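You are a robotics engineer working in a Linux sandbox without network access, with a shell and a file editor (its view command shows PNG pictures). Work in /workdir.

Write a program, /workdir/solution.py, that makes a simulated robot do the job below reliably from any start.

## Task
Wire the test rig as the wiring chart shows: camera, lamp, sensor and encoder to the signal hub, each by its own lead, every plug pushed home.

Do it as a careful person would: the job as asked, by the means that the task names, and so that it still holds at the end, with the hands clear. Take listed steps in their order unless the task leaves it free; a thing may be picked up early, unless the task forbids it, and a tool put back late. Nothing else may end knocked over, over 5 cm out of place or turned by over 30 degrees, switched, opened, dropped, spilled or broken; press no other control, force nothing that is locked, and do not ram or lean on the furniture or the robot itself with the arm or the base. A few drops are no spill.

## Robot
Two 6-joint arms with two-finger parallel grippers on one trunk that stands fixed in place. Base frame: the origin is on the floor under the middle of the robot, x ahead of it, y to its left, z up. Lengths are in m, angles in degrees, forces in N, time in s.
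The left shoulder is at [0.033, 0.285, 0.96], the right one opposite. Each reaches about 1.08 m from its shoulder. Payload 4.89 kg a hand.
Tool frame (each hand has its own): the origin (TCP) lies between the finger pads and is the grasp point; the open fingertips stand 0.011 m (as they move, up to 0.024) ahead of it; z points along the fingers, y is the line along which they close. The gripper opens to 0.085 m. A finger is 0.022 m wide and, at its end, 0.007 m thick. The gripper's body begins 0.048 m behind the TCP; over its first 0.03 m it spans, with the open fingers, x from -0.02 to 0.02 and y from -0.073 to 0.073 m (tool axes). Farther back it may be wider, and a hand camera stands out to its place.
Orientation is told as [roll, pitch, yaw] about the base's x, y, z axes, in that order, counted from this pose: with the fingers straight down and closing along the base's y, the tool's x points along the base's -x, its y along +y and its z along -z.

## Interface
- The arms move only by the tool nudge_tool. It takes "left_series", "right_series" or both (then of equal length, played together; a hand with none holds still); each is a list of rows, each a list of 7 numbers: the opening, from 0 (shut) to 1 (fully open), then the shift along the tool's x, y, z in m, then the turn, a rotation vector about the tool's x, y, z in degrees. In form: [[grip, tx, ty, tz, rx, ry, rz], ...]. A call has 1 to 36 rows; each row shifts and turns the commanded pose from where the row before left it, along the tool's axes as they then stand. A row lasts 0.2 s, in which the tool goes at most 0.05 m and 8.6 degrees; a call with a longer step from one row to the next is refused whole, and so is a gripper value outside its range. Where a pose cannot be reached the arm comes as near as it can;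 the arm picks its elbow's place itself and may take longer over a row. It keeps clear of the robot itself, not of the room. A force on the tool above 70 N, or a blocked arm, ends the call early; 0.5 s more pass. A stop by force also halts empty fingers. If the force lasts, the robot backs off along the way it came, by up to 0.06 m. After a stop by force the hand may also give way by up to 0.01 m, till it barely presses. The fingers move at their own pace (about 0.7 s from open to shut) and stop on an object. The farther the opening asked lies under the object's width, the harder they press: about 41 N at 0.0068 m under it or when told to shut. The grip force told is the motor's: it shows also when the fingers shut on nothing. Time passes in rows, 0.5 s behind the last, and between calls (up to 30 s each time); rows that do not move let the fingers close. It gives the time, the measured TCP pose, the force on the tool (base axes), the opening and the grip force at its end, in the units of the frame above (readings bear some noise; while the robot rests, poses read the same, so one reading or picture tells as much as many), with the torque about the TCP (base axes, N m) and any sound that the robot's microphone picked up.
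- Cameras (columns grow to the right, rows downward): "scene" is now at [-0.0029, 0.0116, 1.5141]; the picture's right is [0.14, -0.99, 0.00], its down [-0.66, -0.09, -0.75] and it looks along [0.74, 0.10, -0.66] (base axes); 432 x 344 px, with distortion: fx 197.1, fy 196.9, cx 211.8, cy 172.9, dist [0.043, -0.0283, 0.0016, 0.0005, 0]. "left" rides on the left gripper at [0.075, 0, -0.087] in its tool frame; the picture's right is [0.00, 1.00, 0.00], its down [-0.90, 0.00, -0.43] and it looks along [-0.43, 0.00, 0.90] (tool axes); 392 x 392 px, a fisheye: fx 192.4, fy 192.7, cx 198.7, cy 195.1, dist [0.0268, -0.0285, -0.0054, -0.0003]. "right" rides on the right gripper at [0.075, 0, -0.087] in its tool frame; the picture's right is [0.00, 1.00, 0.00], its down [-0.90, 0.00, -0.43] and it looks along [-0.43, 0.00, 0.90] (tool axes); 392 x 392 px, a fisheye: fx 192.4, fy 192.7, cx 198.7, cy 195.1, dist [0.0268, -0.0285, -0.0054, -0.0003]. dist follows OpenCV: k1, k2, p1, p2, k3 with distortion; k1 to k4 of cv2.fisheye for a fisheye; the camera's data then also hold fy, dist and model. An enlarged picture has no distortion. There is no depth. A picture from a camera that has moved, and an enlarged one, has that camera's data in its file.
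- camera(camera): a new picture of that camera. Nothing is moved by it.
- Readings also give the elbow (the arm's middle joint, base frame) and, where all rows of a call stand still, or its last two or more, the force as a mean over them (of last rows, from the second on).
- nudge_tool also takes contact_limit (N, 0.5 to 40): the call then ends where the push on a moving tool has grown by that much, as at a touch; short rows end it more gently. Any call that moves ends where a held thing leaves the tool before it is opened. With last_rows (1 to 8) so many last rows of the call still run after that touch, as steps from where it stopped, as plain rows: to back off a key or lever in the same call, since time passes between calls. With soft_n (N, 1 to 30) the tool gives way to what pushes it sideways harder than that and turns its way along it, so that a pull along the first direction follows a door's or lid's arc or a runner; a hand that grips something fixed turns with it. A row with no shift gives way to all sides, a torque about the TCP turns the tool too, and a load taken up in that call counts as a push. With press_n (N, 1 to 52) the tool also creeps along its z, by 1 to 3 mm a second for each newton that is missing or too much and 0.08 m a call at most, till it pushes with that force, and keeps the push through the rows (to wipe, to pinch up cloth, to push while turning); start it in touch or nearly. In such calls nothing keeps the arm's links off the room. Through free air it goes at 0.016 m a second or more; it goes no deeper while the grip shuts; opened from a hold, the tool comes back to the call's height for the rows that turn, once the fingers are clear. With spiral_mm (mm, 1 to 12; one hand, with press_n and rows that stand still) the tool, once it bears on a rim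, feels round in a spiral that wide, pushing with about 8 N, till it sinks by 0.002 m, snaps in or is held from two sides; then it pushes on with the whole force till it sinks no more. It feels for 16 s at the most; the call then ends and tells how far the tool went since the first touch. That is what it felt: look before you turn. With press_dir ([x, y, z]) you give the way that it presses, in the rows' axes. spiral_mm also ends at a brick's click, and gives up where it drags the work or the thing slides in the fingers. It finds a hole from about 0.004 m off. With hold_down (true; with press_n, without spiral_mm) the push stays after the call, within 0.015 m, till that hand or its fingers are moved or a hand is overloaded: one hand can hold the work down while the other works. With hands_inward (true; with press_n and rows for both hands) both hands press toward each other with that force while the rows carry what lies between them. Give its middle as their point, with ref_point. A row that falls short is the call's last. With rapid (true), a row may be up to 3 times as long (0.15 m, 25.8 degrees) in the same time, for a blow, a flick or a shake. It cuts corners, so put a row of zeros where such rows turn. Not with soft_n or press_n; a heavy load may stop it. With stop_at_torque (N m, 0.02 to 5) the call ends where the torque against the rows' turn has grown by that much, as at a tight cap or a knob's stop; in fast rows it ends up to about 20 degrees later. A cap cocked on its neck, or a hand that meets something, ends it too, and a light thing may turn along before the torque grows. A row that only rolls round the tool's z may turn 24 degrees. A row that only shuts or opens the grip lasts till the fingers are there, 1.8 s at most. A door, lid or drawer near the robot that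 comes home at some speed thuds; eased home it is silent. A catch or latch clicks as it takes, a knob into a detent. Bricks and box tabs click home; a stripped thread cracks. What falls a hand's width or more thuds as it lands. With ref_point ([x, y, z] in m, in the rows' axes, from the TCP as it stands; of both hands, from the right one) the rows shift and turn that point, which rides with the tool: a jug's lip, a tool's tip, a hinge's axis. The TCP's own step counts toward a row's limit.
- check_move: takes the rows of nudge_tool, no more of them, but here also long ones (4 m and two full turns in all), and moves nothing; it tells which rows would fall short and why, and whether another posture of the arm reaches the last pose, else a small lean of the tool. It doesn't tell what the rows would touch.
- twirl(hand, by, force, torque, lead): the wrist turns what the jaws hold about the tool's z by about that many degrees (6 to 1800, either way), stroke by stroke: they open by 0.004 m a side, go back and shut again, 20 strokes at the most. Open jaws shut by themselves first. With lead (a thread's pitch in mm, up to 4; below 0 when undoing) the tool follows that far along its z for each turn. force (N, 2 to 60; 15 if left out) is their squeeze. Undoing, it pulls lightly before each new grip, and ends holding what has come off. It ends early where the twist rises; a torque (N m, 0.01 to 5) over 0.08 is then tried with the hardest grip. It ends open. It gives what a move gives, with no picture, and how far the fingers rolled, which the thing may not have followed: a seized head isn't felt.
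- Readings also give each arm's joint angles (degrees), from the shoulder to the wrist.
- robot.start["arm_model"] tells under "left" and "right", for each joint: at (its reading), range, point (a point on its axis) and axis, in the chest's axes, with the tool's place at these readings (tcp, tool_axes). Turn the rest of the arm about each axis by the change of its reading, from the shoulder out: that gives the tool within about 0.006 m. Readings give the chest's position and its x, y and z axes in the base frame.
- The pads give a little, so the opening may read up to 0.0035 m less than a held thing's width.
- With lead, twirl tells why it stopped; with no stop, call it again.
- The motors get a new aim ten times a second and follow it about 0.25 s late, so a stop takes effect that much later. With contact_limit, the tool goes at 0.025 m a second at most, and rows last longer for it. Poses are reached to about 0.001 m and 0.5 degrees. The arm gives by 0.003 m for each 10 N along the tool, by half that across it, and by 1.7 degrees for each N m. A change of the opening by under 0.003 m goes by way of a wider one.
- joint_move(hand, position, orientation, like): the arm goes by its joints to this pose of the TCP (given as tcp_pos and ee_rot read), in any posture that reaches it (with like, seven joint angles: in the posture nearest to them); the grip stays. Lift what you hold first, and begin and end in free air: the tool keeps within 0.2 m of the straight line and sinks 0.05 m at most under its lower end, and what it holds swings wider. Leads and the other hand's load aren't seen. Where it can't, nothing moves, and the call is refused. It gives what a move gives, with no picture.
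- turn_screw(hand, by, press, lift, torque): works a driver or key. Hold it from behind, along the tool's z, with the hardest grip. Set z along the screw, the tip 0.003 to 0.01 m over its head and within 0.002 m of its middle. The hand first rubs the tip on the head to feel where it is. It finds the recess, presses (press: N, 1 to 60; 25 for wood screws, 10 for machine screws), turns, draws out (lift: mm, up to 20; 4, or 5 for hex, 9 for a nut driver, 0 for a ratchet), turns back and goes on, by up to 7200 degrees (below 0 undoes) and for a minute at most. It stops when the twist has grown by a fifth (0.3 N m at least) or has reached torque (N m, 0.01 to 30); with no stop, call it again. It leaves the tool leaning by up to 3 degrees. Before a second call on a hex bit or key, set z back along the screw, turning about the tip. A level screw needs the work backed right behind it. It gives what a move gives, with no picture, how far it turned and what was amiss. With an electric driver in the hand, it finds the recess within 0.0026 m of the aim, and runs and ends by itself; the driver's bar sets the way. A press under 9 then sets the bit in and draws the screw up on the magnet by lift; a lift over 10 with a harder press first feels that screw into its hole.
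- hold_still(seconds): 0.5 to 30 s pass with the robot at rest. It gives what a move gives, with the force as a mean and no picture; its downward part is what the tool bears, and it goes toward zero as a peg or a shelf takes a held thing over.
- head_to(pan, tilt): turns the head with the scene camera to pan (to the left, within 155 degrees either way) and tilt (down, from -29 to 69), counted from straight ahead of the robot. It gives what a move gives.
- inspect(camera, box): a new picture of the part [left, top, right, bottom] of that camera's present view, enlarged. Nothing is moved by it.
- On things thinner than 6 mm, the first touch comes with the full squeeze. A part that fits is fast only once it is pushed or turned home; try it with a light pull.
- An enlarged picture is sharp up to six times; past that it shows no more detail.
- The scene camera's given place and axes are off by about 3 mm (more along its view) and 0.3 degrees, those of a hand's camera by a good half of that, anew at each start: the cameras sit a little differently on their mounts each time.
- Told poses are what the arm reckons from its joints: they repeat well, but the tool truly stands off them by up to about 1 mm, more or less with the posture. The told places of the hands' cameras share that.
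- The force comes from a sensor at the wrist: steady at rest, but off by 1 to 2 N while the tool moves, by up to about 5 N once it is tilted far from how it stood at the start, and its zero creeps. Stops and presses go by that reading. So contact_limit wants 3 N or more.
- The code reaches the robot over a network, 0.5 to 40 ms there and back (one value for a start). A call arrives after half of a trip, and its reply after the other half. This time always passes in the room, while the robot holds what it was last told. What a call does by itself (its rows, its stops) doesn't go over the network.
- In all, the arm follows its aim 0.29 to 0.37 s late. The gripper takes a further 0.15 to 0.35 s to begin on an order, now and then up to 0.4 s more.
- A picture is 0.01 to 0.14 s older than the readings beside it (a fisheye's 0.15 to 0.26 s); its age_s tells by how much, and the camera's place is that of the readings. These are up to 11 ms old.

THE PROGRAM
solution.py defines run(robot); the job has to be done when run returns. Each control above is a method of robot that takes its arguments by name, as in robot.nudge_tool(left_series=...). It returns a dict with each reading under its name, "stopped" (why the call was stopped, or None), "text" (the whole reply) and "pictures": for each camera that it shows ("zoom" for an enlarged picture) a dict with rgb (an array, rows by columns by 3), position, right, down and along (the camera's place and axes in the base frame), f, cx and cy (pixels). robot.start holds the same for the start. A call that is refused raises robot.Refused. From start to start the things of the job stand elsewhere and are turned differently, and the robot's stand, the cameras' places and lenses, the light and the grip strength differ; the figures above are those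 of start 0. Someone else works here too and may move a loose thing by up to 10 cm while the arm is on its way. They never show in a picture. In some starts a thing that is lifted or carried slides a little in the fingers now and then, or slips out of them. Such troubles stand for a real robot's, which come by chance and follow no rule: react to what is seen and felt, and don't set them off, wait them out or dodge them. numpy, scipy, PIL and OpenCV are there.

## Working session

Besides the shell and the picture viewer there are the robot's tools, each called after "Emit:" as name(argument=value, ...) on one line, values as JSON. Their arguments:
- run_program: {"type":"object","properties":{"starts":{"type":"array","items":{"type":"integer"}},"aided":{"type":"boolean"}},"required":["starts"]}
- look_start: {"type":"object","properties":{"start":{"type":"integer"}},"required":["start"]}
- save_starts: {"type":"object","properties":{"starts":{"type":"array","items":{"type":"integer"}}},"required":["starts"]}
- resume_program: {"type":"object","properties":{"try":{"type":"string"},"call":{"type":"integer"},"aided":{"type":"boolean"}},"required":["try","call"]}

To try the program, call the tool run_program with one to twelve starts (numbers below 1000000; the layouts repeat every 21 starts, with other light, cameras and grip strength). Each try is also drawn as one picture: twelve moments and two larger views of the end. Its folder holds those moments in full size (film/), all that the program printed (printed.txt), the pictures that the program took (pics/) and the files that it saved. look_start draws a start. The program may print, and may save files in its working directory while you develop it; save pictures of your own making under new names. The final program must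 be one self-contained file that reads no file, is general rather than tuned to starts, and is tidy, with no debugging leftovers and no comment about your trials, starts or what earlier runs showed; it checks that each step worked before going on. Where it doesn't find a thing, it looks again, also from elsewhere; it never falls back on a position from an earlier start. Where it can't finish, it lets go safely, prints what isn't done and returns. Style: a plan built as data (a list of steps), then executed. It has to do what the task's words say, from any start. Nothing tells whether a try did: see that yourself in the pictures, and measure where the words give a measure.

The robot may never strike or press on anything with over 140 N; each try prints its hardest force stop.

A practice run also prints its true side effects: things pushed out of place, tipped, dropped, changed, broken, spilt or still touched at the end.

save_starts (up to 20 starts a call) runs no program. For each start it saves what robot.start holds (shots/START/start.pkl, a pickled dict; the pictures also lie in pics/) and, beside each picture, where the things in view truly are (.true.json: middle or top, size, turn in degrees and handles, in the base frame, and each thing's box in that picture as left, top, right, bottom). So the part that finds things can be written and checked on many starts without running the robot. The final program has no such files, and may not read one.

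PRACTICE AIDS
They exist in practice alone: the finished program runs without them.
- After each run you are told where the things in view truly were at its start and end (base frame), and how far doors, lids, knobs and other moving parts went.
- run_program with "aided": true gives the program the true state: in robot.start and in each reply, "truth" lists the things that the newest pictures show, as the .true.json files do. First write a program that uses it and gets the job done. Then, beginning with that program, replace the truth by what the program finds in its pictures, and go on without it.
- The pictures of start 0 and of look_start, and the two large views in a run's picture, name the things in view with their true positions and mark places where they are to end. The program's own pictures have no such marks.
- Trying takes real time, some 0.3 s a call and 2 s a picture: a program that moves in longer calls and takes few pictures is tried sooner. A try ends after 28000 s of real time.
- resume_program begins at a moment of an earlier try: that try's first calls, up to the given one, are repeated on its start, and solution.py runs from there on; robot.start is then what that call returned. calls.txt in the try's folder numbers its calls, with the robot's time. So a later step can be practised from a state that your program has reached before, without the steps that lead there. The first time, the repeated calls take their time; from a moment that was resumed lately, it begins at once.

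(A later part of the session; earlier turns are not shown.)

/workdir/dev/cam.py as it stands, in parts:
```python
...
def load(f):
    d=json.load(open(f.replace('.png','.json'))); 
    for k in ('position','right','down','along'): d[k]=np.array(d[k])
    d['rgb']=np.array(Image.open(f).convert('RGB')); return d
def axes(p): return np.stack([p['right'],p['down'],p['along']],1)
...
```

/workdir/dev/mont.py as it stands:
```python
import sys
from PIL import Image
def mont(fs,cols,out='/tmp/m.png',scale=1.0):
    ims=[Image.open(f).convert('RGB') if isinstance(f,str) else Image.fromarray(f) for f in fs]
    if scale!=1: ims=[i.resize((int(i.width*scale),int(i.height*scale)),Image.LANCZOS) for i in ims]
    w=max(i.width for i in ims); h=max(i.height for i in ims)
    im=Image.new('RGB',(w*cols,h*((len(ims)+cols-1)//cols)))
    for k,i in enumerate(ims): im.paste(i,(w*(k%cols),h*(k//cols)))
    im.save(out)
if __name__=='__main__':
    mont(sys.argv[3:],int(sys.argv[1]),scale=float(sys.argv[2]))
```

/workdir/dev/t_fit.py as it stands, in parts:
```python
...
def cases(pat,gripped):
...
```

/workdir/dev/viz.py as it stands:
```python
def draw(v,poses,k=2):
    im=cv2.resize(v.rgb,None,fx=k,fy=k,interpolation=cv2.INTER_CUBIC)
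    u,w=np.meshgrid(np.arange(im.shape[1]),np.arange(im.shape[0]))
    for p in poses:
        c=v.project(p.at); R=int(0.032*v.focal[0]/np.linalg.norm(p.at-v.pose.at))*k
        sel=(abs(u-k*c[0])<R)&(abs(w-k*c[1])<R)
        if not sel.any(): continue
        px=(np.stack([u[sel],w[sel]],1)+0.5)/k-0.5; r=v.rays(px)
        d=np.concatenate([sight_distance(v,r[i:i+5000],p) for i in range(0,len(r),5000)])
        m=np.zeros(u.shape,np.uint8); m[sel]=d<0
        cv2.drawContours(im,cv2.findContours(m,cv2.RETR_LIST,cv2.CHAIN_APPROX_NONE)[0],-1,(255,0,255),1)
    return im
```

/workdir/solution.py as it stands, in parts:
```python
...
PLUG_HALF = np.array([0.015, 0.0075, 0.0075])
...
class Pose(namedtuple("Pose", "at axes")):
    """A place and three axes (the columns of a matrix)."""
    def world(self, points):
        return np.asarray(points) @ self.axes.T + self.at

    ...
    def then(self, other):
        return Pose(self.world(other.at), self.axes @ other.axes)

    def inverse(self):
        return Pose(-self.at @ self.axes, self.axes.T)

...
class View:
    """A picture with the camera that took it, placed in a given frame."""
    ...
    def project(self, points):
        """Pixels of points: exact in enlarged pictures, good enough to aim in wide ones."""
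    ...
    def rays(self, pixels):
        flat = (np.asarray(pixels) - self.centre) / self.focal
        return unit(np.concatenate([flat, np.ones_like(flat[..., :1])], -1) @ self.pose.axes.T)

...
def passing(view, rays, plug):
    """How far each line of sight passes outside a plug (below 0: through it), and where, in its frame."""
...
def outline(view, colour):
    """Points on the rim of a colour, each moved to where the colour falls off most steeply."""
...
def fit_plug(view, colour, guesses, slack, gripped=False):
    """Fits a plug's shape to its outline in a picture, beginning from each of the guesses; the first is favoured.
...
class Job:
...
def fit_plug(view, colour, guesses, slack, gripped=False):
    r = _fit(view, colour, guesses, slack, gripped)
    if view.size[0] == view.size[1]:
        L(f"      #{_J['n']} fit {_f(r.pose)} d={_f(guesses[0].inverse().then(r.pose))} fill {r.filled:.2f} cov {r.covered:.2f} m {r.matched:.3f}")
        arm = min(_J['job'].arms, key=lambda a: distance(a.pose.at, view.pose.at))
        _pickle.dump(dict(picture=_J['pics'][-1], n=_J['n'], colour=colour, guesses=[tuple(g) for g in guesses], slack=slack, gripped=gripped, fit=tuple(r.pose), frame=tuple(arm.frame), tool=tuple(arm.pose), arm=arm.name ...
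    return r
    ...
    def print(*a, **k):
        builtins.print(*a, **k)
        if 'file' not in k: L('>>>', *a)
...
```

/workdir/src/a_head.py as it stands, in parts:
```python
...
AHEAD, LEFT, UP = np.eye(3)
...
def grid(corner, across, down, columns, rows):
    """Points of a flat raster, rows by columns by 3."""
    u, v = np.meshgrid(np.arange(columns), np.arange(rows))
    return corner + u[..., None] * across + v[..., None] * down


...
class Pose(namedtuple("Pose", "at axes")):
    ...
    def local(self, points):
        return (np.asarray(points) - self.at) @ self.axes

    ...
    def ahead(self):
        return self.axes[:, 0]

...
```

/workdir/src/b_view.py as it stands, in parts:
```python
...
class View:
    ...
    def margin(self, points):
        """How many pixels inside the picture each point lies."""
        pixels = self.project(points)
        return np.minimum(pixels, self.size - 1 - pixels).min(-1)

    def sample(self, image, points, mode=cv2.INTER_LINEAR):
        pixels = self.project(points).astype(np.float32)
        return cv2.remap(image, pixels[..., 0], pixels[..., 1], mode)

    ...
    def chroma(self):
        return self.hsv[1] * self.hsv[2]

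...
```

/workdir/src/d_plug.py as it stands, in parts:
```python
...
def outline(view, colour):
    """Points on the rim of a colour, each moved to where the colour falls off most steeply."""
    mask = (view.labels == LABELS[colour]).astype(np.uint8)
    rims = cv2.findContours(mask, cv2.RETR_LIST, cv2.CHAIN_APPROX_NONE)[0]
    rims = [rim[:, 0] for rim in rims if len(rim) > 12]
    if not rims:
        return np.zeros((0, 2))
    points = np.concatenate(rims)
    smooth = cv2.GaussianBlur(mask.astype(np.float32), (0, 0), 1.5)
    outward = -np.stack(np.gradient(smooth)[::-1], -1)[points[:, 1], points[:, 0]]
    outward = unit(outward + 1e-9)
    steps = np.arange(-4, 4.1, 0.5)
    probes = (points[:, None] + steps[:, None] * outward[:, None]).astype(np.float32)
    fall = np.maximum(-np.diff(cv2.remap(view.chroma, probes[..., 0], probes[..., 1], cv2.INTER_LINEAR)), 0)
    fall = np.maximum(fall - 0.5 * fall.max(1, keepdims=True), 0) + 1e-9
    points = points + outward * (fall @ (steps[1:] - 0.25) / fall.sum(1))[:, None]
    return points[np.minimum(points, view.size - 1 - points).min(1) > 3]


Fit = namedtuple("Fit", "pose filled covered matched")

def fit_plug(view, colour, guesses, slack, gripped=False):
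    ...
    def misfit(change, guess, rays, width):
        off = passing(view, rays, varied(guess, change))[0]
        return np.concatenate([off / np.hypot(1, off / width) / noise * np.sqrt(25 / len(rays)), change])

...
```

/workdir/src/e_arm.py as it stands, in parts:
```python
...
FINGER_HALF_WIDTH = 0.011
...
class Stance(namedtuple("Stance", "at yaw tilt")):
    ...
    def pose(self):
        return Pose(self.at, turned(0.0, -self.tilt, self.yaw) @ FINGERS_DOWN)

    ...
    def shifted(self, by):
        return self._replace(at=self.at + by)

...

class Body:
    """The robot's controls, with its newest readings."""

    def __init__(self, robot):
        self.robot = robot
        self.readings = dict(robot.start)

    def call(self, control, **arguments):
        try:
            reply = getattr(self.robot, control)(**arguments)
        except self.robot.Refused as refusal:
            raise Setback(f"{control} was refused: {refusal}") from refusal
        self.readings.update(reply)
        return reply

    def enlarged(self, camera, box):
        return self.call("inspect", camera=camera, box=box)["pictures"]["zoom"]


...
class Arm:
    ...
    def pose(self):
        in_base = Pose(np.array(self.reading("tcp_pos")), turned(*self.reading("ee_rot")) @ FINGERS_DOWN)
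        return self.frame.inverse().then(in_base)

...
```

```bash
cd /workdir && cat > dev/t_show.py <<'E'
"""usage: t_show.py RUN N [RUN N ...]: saved fit pictures with the fitted plug's corners"""
import sys,pickle,os; sys.path.insert(0,'/workdir/dev')
os.chdir('/tmp'); exec(open('/workdir/solution.py').read())
A=sys.argv[1:]; ims=[]
for run,n in zip(A[::2],A[1::2]):
    d=pickle.load(open(f'/workdir/runs/{run}/fit{int(n):03d}.pkl','rb'))
    v=View(d['picture'],Pose(*d['frame'])); im=v.rgb[...,::-1].copy()
    if 'camera' in d: v.pose=Pose(*d['camera'])
    p=Pose(*d['fit'])
    for c in product((-1,1),repeat=3): cv2.circle(im,tuple(int(x) for x in v.project(p.world(PLUG_HALF*c))),2,(255,255,255),-1)
    t=Pose(*d['tool'])
    for z in np.arange(-0.01,0.024,0.004): cv2.circle(im,tuple(int(x) for x in v.project(t.world([0.011,0,z]))),1,(0,255,255),-1)
    ims.append(cv2.resize(im,(330,330)))
cv2.imwrite('/tmp/m.png',np.hstack(ims))
E
python3 dev/t_show.py 010_start0 169 010_start4 31 010_start0 237 010_start0 184; ls runs/010_start0/pics | head -20
```

```text
000_left.json
000_left.png
000_right.json
000_right.png
000_scene.json
000_scene.png
006_scene.json
006_scene.png
007_zoom.json
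007_zoom.png
008_zoom.json
008_zoom.png
009_zoom.json
009_zoom.png
010_zoom.json
010_zoom.png
011_zoom.json
011_zoom.png
012_zoom.json
012_zoom.png
```

View /tmp/m.png

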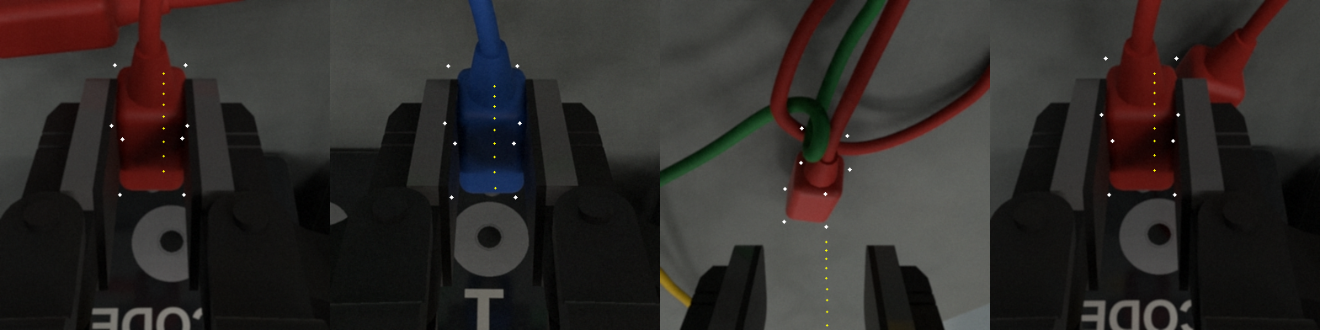

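```bash
cd /workdir && cat dev/t_fit.py | head -50; cat > dev/t_rim.py <<'E'
import sys,pickle,os; sys.path.insert(0,'/workdir/dev')
os.chdir('/tmp'); exec(open('/workdir/solution.py').read().split('# ======== dev')[0])
A=sys.argv[1:]; ims=[]
for run,n in zip(A[::2],A[1::2]):
    d=pickle.load(open(f'/workdir/runs/{run}/fit{int(n):03d}.pkl','rb'))
    v=View(d['picture'],Pose(*d['frame'])); im=np.clip(v.rgb[...,::-1]*1.6,0,255).astype(np.uint8).copy()
    if 'camera' in d: v.pose=Pose(*d['camera'])
    for p in outline(v,d['colour']): im[int(round(p[1])),int(round(p[0]))]=255
    g=Pose(*d['guesses'][0])
    px=np.stack(np.meshgrid(np.arange(0,392,2.),np.arange(0,392,2.)),-1).reshape(-1,2)
    off=passing(v,v.rays(px),g)[0]
    for p in px[np.abs(off)<0.00015]: im[int(p[1]),int(p[0])]=(0,255,0)
    ims.append(im[:300,60:330])
    for g in d['guesses']:
        f=fit_plug(v,d['colour'],[Pose(*g)],d['slack'],d['gripped']); e=Pose(*d['guesses'][0]).inverse().then(f.pose)
        print(run,n,(1000*e.at).round(1),Rotation.from_matrix(e.axes).as_euler('xyz',degrees=True).round(1),round(f.filled,2),round(f.matched,3))
cv2.imwrite('/tmp/m.png',cv2.resize(np.hstack(ims),None,fx=1.3,fy=1.3))
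E
grep -h -B1 "slipped" runs/010_start14/log.txt | cut -c1-150; python3 dev/t_rim.py 010_start0 169 010_start4 31 $(grep -h -B1 "slipped" runs/010_start14/log.txt | grep -o "#[0-9]*" | sed 's/#/010_start14 /')
```

```text
import sys,glob,time,json,pickle; sys.path.insert(0,'/workdir/dev')
from cam import load; from mont import mont
exec(''.join(open(f).read() for f in sorted(glob.glob('/workdir/src/[a-g]_*.py'))))
def sight_distance(v,r,p): return passing(v,r,p)[0]
exec(open('/workdir/dev/viz.py').read())
np.set_printoptions(precision=1,suppress=True,linewidth=160)
def cases(pat,gripped):
    for f in sorted(glob.glob(f'/workdir/runs/{pat}/fit*.pkl')):
        d=pickle.load(open(f,'rb'))
        if d['gripped']!=gripped or d['slack'][2]<0.0003 and d['slack'][1]==0.001: continue
        D=f.rsplit('/',1)[0]
        if 'picture' not in d:
            ins=[int(l.split()[0]) for l in open(D+'/calls.txt') if 'inspect' in l]
            d['picture']=load(sorted(glob.glob(D+'/pics/*_zoom.png'))[ins.index(d['n'])])
        d['view']=View(d['picture'],Pose(*d['frame']))
        d['guesses']=[Pose(*g) for g in d['guesses']]; d['fit']=Pose(*d['fit']); d['tool']=Pose(*d['tool']); d['name']=D[-7:]+f" {d['n']}"
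        d['true']=None
        T=d['truth']
        if T:
            T=T['things'] if isinstance(T,dict) else T
            T=[t for t in T if d['colour']+' plug' in t['name']]
            if T:
                t=min(T,key=lambda t:distance(Pose(*d['frame']).local(t['centre']),d['fit'].at)); d['true']=t; d['tc']=Pose(*d['frame']).local(t['centre'])
        yield d
if __name__=='__main__':
    ims=[]
    for d in cases('009_*',True):
        g=d['guesses'][0]
        e=g.inverse().then(d['fit'])
        print(d['name'],d['arm'][0],d['colour'][0],'tilt',round(-np.degrees(np.arcsin(d['tool'].axes[2,0]))),'fit-guess',1000*e.at,Rotation.from_matrix(e.axes).as_euler('xyz',degrees=True)[1].round(1),'true-guess',d['true'] and (1000*g.local(d['tc']+0.001*g.ahead),d['true']['tilt']))
        if d['name'][:7] in ('start17','start14'): ims.append(draw(d['view'],[g],1)[0:392,110:290])
    mont(ims,8,scale=1.0)
      #152 fit P([-49.2, 32.2, 30.5],[0.2, 4.0, -0.2]) d=P([0.7, 7.0, 0.2],[-0.0, 4.1, -0.2]) fill 0.31 cov 0.00 m 0.005
>>> green lead: the green plug has slipped; looking again
--
      #198 fit P([-49.6, -73.9, 30.8],[-0.0, 1.1, 0.0]) d=P([0.2, 1.3, 0.8],[-0.1, -0.6, 0.1]) fill 0.90 cov 0.00 m 0.013
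>>> red lead: the red plug has slipped; looking again
010_start0 169 [ 2.7 -2.9 -0.1] [-0.   3.9 -0. ] 0.93 0.013
010_start0 169 [ 0.8 -9.1 -0. ] [-0.2 -3.1  1.1] 0.56 0.008
010_start0 169 [ 0.9 -3.   1.7] [0.1 8.  0.5] 0.95 0.012
010_start4 31 [ 7.7 -8.3 -2.8] [ 1.   9.1 -8.3] 0.34 0.002
010_start4 31 [ 2.9 -2.4 -0.6] [0.  1.4 0.2] 0.79 0.011
010_start4 31 [ -5.7 -14.7   4.7] [ 0.6 -0.3 -0.2] 0.0 0.0
010_start14 152 [0.7 7.  0.2] [-0.   4.1 -0.2] 0.31 0.005
010_start14 152 [ 9.   8.3 -4.8] [-2.7  6.3  8.8] 0.19 0.002
010_start14 152 [-9.6 14.6  7.2] [-0.1 -0.8 -1.7] 0.0 0.0
010_start14 198 [0.2 1.3 0.8] [-0.1 -0.6  0.1] 0.9 0.013
010_start14 198 [2.3 0.6 0.3] [-0.1 -0.6 -0.3] 0.89 0.017
010_start14 198 [ 0.8 -0.3  3. ] [-0.  15.5  0. ] 0.89 0.012
```

View /tmp/m.png

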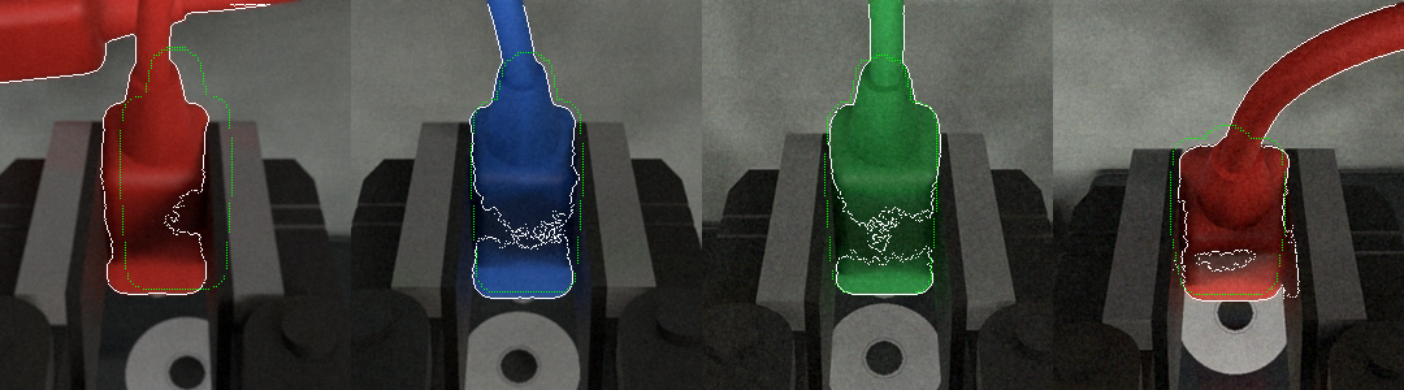

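```bash
cd /workdir && python3 - <<'E'
s=open('src/d_plug.py').read()
old=s[s.index("    fall = np.maximum(-np.diff(cv2.remap(view.chroma"):s.index("Fit = namedtuple")]
new='''    chroma = cv2.remap(view.chroma, probes[..., 0], probes[..., 1], cv2.INTER_LINEAR)
    inside, outside = chroma[:, :6].mean(1), chroma[:, -6:].mean(1)
    fall = np.maximum(-np.diff(chroma), 0)
    fall = np.maximum(fall - 0.5 * fall.max(1, keepdims=True), 0) + 1e-9
    points = points + outward * (fall @ (steps[1:] - 0.25) / fall.sum(1))[:, None]
    sharp = inside - outside > np.maximum(10, 0.3 * inside)
    return points[sharp & (np.minimum(points, view.size - 1 - points).min(1) > 3)]


'''
s=s.replace(old,new).replace('''    """Points on the rim of a colour, each moved to where the colour falls off most steeply."""''','''    """Points on the sharp parts of a colour's rim, each moved to where the colour falls off most steeply."""''')
s=s.replace("off / np.hypot(1, off / width) / noise * np.sqrt(25 / len(rays))","off / np.hypot(width, off) * 7.5 / np.sqrt(len(rays))")
open('src/d_plug.py','w').write(s)
s=open('src/e_arm.py').read()
s=s.replace('''class Body:''','''def finger_line(view, tool):
    """How far the line between the open fingers shows beside its told place, along the tool's y."""
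    pixel = 0.0002
    points = grid(np.array([FINGER_HALF_WIDTH, -140 * pixel, 0.012]), pixel * LEFT, pixel * UP, 281, 45)
    edges = np.gradient(cv2.GaussianBlur(view.sample(view.grey, tool.world(points)), (0, 0), 1.5).mean(0))
    symmetry = -np.convolve(edges, edges)[280 - 60:280 + 61]
    return (np.argmax(symmetry) - 60) * pixel / 2


class Body:''',1)
open('src/e_arm.py','w').write(s)
E
cat > dev/t_cal.py <<'E'
exec(open('/workdir/dev/t_fit.py').read().split("if __name__")[0])
import collections
cal=collections.defaultdict(list)
H=[d for d in cases('01[0]_*',False) if d['slack'][0]==0.006]
for d in H:
    if d['view'].margin(d['tool'].world([0.011,0,0.012]))>3: cal[d['name'].split()[0],d['arm']].append(1000*finger_line(d['view'],d['tool']))
for k,v in cal.items(): print(k,np.array(v))
G=list(cases('01[0]_*',True)); E=[]
for d in G:
    sh=np.median(cal[d['name'].split()[0],d['arm']])/1000
    d['view'].pose=d['view'].pose.shifted(-sh*d['tool'].axes[:,1])
    g=d['guesses'][0]; f=fit_plug(d['view'],d['colour'],d['guesses'],[0.0025,0.0007,0.0015,0.5,3.5,0.7],True)
    e=g.inverse().then(f.pose); t=d['true']
    E.append([*(1000*e.at),Rotation.from_matrix(e.axes).as_euler('xyz',degrees=True)[1],*((1000*f.pose.local(d['tc']))[[0,2]] if t else (0,0)),np.degrees(-np.arcsin(f.pose.ahead[2]))-(90-t['tilt'] if t else 0),100*f.filled,1000*f.matched])
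    if abs(E[-1][1])>0.6 or f.matched<0.018 or abs(E[-1][6])>4: print(d['name'],d['arm'][0],np.array(E[-1]))
E=np.array(E); print(len(E),np.median(E,0),E.std(0))
E=[]
for d in H:
    g=d['guesses'][0]; f=fit_plug(d['view'],d['colour'],[g],d['slack']); e=d['fit'].inverse().then(f.pose)
    E.append([*(1000*e.at),*Rotation.from_matrix(e.axes).as_euler('xyz',degrees=True),100*f.filled,1000*f.matched])
    if np.abs(E[-1][:3]).max()>1.5 or f.matched<0.06: print(d['name'],np.array(E[-1]))
E=np.array(E); print(len(E),np.median(E,0),E.std(0))
E
python3 dev/t_cal.py
```

```text
('_start0', 'left') [-1.  -0.8  0.   0.3 -3.1 -2.  -0.1]
('_start0', 'right') [-3.3 -2.3 -2.1 -2.6 -2.7 -3.1 -3.  -2.9]
('_start1', 'left') [ 0.  -0.1  0.8  0.4]
('_start1', 'right') [-2.2  5.2 -1.  -1.4  1.  -1.6]
('start14', 'left') [-0.5  0.6 -0.3  0.4  4.1  0.7  0.4  0. ]
('start14', 'right') [-0.3  1.   1. ]
('_start2', 'left') [-1.  -0.7 -0.7 -1.6 -1.5 -1.1]
('_start2', 'right') [-0.1  0.9]
('_start3', 'right') [ 0.8  1.  -0.2  0.1  0.8]
('_start3', 'left') [-1.3 -2.1 -2.5 -1.1]
('_start4', 'left') [-0.2  0.3 -0.1 -0.3 -0.4 -0.5 -0.5 -0.1  0. ]
('_start4', 'right') [2.3 2.1 1.6 5.3 2.5]
_start0 46 l [ 0.2  0.7  0.3  0.2 -1.9 -0.7 -0.6 98.5 22.4]
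_start0 92 l [ 0.1  0.8  0.7 -1.8 -1.7 -2.2  0.4 96.4 23.6]
_start0 295 l [-0.2  0.9 -0.7  0.8 -0.3 -2.7  1.6 75.3 22.2]
_start0 316 l [ 0.3  0.7  0.6 -0.1 -1.7 -1.7 -0.2 49.8 22.4]
_start1 46 l [-0.3  0.8  0.  -0.8 -2.4 -0.6 -0.9 97.5 23.3]
_start1 76 l [  0.    0.7  -0.2   0.1  -1.7  -1.6   0.2 100.   22.2]
_start1 107 l [ 0.5  0.7  0.4 -0.  -2.7 -0.1 -1.1 41.8 23.8]
_start1 153 r [-0.4  0.1  0.3 -0.2 -1.9  0.  -5.6 83.3 32.4]
_start1 277 r [ 1.2 -0.1  0.8  0.9 -1.9 -0.  -1.2 57.8 15.9]
start14 198 l [ 1.1  0.3  0.7  0.1 -4.6  0.2 -0.1 89.8 17.4]
_start2 76 l [ -0.5  -0.4  -0.3   0.2  -0.2   0.1   0.4 100.   17.9]
_start3 62 l [ 0.1 -0.7 -0.1  0.3 -2.5  1.2 -1.6 89.5 22.5]
_start3 139 l [-0.3 -0.7 -0.3 -0.1 -2.6  0.7 -1.1 53.5 23.3]
_start3 169 r [-0.3 -0.6  0.6 -1.   1.5 -2.7  0.8 97.1 31.6]
_start4 203 r [ 0.7 -0.7  0.5 -0.  -1.4  0.8 -2.1 58.9 24. ]
_start4 234 l [-0.1 -0.3 -0.   0.4 -3.8  4.  -1.8 84.7 17.5]
_start4 249 r [-0.  -0.7  0.  -0.5 -0.4  0.4 -0.6 69.8 16.5]
_start4 301 r [ 0.2 -0.8 -0.7  0.7  1.8 -1.   1.  90.9 21.7]
57 [-0.  -0.2  0.3 -0.3 -1.4 -0.4 -0.5 89.5 22.5] [ 0.8  0.4  0.4  0.7  1.7  1.7  1.1 17.   3.2]
_start0 237 [ -0.3  -0.1  -0.1   0.6  -2.1   0.1 100.   38.1]
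_start0 243 [ -0.2  -0.   -0.2   0.3  -1.9  -0.1 100.   37.7]
_start0 249 [ -0.3   0.1   0.   -0.4  -1.7  -1.1 100.   39.6]
_start0 284 [-10.2  -0.1  -3.3  15.1 -14.8   8.3  56.   10.5]
_start1 272 [ -0.3   0.1   0.3   0.3   0.3   0.1 100.   59.1]
_start4 105 [ 0.2  0.  -0.2  0.  -0.3  0.  95.6 52. ]
_start4 229 [  0.5  -0.2  -0.3  -0.5  -0.3  -0.1 100.   57.5]
67 [  0.    0.   -0.    0.   -0.    0.  100.   84.8] [ 1.2  0.   0.4  1.8  1.8  1.   5.4 14.9]
```

```bash
cd /workdir/runs && python3 ../dev/mont.py 2 0.75 010_start1/map130.png 010_start1/map146.png 010_start3/map012.png $(ls 010_start3/map*.png | sed -n '9p;10p') 010_start2/map012.png 010_start14/map012.png $(ls 010_start2/map*.png | sed -n '8p'); grep -h "grip_cable left red\|grip_cable left green" 010_start{2,3,14}/log.txt | cut -c1-140
```

```text
#84 t=141.0 grip_cable left green Hold(c=0.18 left P([-129.4, 323.7, 2.0],[0.0, 0.0, 2.0]) t=0 hang=0.267)
#116 t=192.3 grip_cable left green Hold(c=0.05 left P([-172.0, 263.4, 2.0],[0.0, 0.0, 12.0]) t=0 hang=0.262)
#114 t=198.2 grip_cable left green Hold(c=0.06 left P([-158.6, 341.6, 2.0],[0.0, 0.0, 20.0]) t=0 hang=0.262)
#175 t=304.0 grip_cable left red Hold(c=0.05 left P([-115.9, 309.2, 2.0],[0.0, 0.0, -8.0]) t=0 hang=0.262)
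#221 t=384.2 grip_cable left red Hold(c=0.32 left P([-48.6, -138.3, 2.0],[0.0, 0.0, 18.0]) t=0 hang=0.072)
```

View /tmp/m.png

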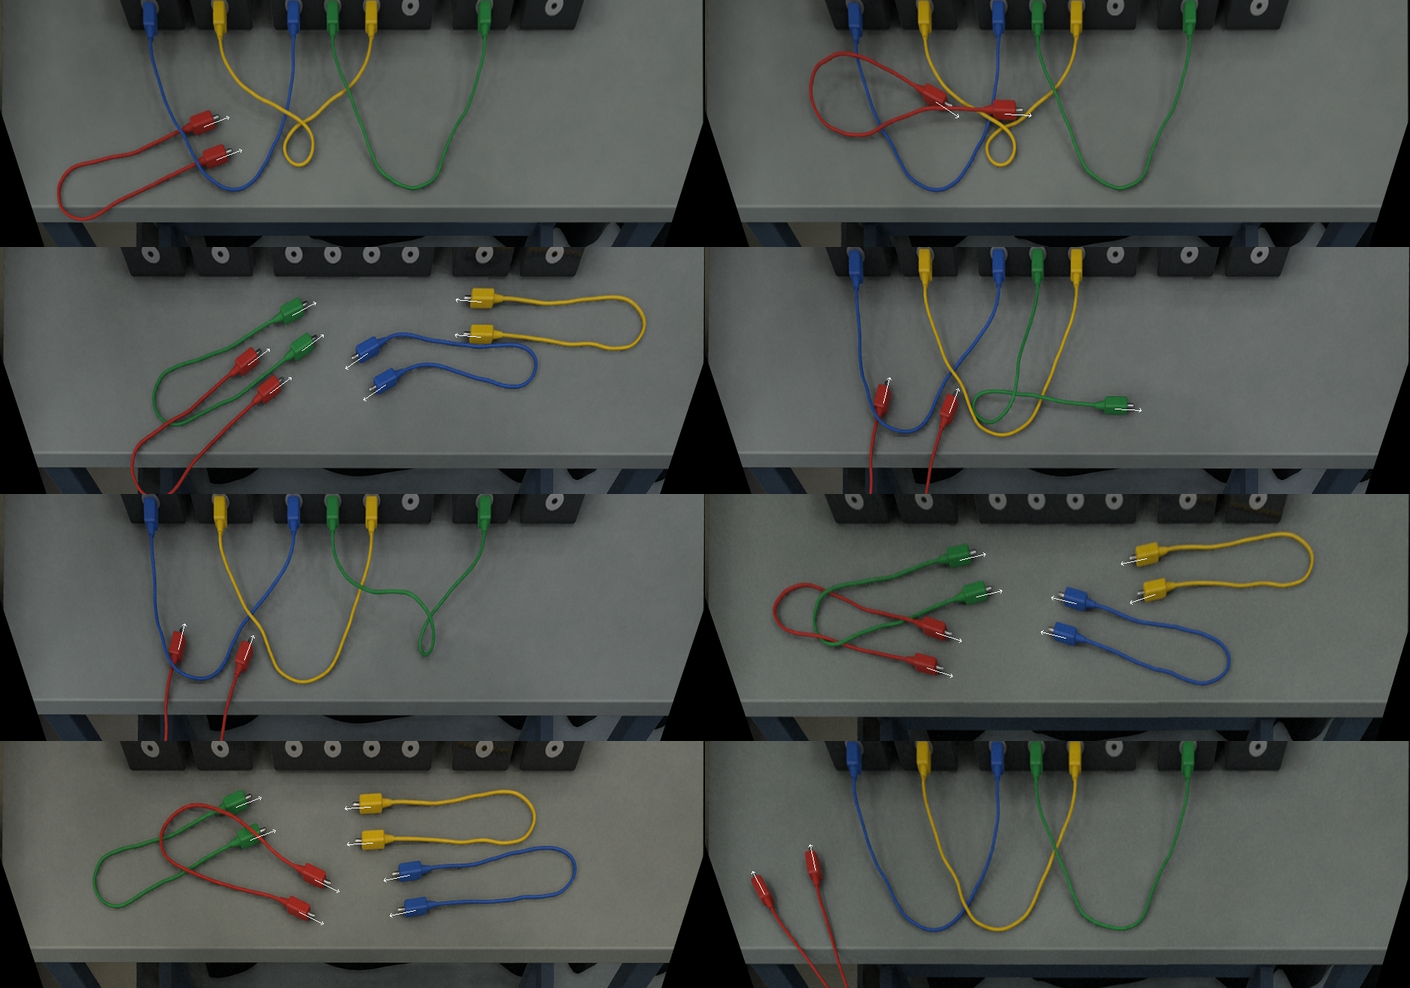

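```bash
cd /workdir/runs && for s in 2 3; do grep -E "grip_|lay_cable|red in" 010_start$s/log.txt | cut -c1-125 | sed 's/\[0.0, 0.0, //' | head -22; echo; done; python3 ../dev/mont.py 3 0.5 $(ls 010_start2/map*.png | sed -n '3p;5p;6p') $(ls 010_start3/map*.png | sed -n '4p;7p;8p')
```

```text
       red in {} loose [(-192, 174, -108), (-145, 162, -108)]
#24 t=32.2 grip_plug left blue P([-106.0, -25.0, 7.5],76.0]) 20
       red in {} loose [(-192, 174, -108), (-145, 162, -108)]
#39 t=57.6 grip_plug left blue P([-152.0, -11.0, 7.5],76.0]) 20
       red in {} loose [(-145, 162, -108), (-192, 173, -108)]
#54 t=85.7 grip_plug left yellow P([-90.0, -107.0, 7.5],100.0]) 0
       red in {} loose [(-145, 162, -108), (-192, 173, -108)]
#69 t=114.7 grip_plug left yellow P([-24.0, -97.0, 7.5],-36.0]) 30
       red in {} loose [(-145, 162, -108), (-192, 173, -108)]
#84 t=141.0 grip_cable left green Hold(c=0.18 left P([-129.4, 323.7, 2.0],2.0]) t=0 hang=0.267)
#91 t=155.5 lay_cable left Hold(c=0.18 left P([-129.4, 323.7, 2.0],2.0]) t=0 hang=0.267) P([-127.7, 127.8, 2.0],[0
       red in {} loose [(-164, 391, 28), (-132, 323, 12)]
#100 t=171.9 grip_plug right green P([-142.0, -82.0, 7.5],-84.0]) 20
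       red in {} loose [(-164, 391, 28), (-131, 323, 12)]
#115 t=199.5 grip_plug left green P([-23.0, -60.0, 7.5],-12.0]) 10
       red in {} loose [(-164, 391, 28), (-132, 323, 12)]
#130 t=224.5 grip_plug left red P([-132.0, 323.0, 7.5],12.0]) 10
       red in {5: -0.3} loose [(-207, 240, 84)]
#145 t=250.6 grip_plug right red P([-207.0, 240.0, 7.5],84.0]) 20
       red in {5: -0.2, 7: -0.0} loose []

       red in {} loose [(-117, 139, -52), (-155, 110, -52)]
#24 t=31.3 grip_plug right blue P([-102.0, -20.0, 7.5],124.0]) 20
       red in {} loose [(-117, 139, -52), (-154, 109, -52)]
#39 t=59.8 grip_cable left blue Hold(c=0.55 left P([-167.7, 73.8, 2.0],86.0]) t=0 hang=0.082)
#46 t=73.6 lay_cable left Hold(c=0.55 left P([-167.7, 73.8, 2.0],86.0]) t=0 hang=0.082) P([-117.6, 259.4, 2.0],[0.
       red in {} loose [(-117, 139, -52), (-155, 109, -44)]
#55 t=85.3 grip_plug left blue P([-81.0, 285.0, 7.5],76.0]) 20
       red in {} loose [(-155, 109, -44), (-117, 139, -52)]
#70 t=112.2 grip_plug right yellow P([-82.0, -171.0, 7.5],92.0]) 20
       red in {} loose [(-155, 109, -44), (-118, 140, -52)]
#85 t=142.6 grip_cable left yellow Hold(c=0.36 left P([-50.3, -100.8, 2.0],-52.0]) t=0 hang=0.072)
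#92 t=155.7 lay_cable left Hold(c=0.36 left P([-50.3, -100.8, 2.0],-52.0]) t=0 hang=0.072) P([-113.1, 10.9, 2.0],[
       red in {} loose [(-154, 108, -44), (-117, 139, -52)]
#101 t=167.2 grip_plug left yellow P([-23.0, -24.0, 7.5],-4.0]) 20
       red in {} loose [(-154, 108, -44), (-117, 139, -52)]
#116 t=192.3 grip_cable left green Hold(c=0.05 left P([-172.0, 263.4, 2.0],12.0]) t=0 hang=0.262)
#123 t=206.2 lay_cable left Hold(c=0.05 left P([-172.0, 263.4, 2.0],12.0]) t=0 hang=0.262) P([-127.2, 93.3, 2.0],[
       red in {} loose [(-181, 144, -20), (-168, 232, -12)]
#132 t=222.6 grip_plug left green P([-98.0, -105.0, 7.5],-92.0]) 20
       red in {} loose [(-181, 144, -20), (-168, 232, -12)]
#147 t=250.6 grip_plug right green P([-176.0, -77.0, 7.5],-92.0]) 20
       red in {} loose [(-181, 144, -20), (-167, 232, -12)]
```

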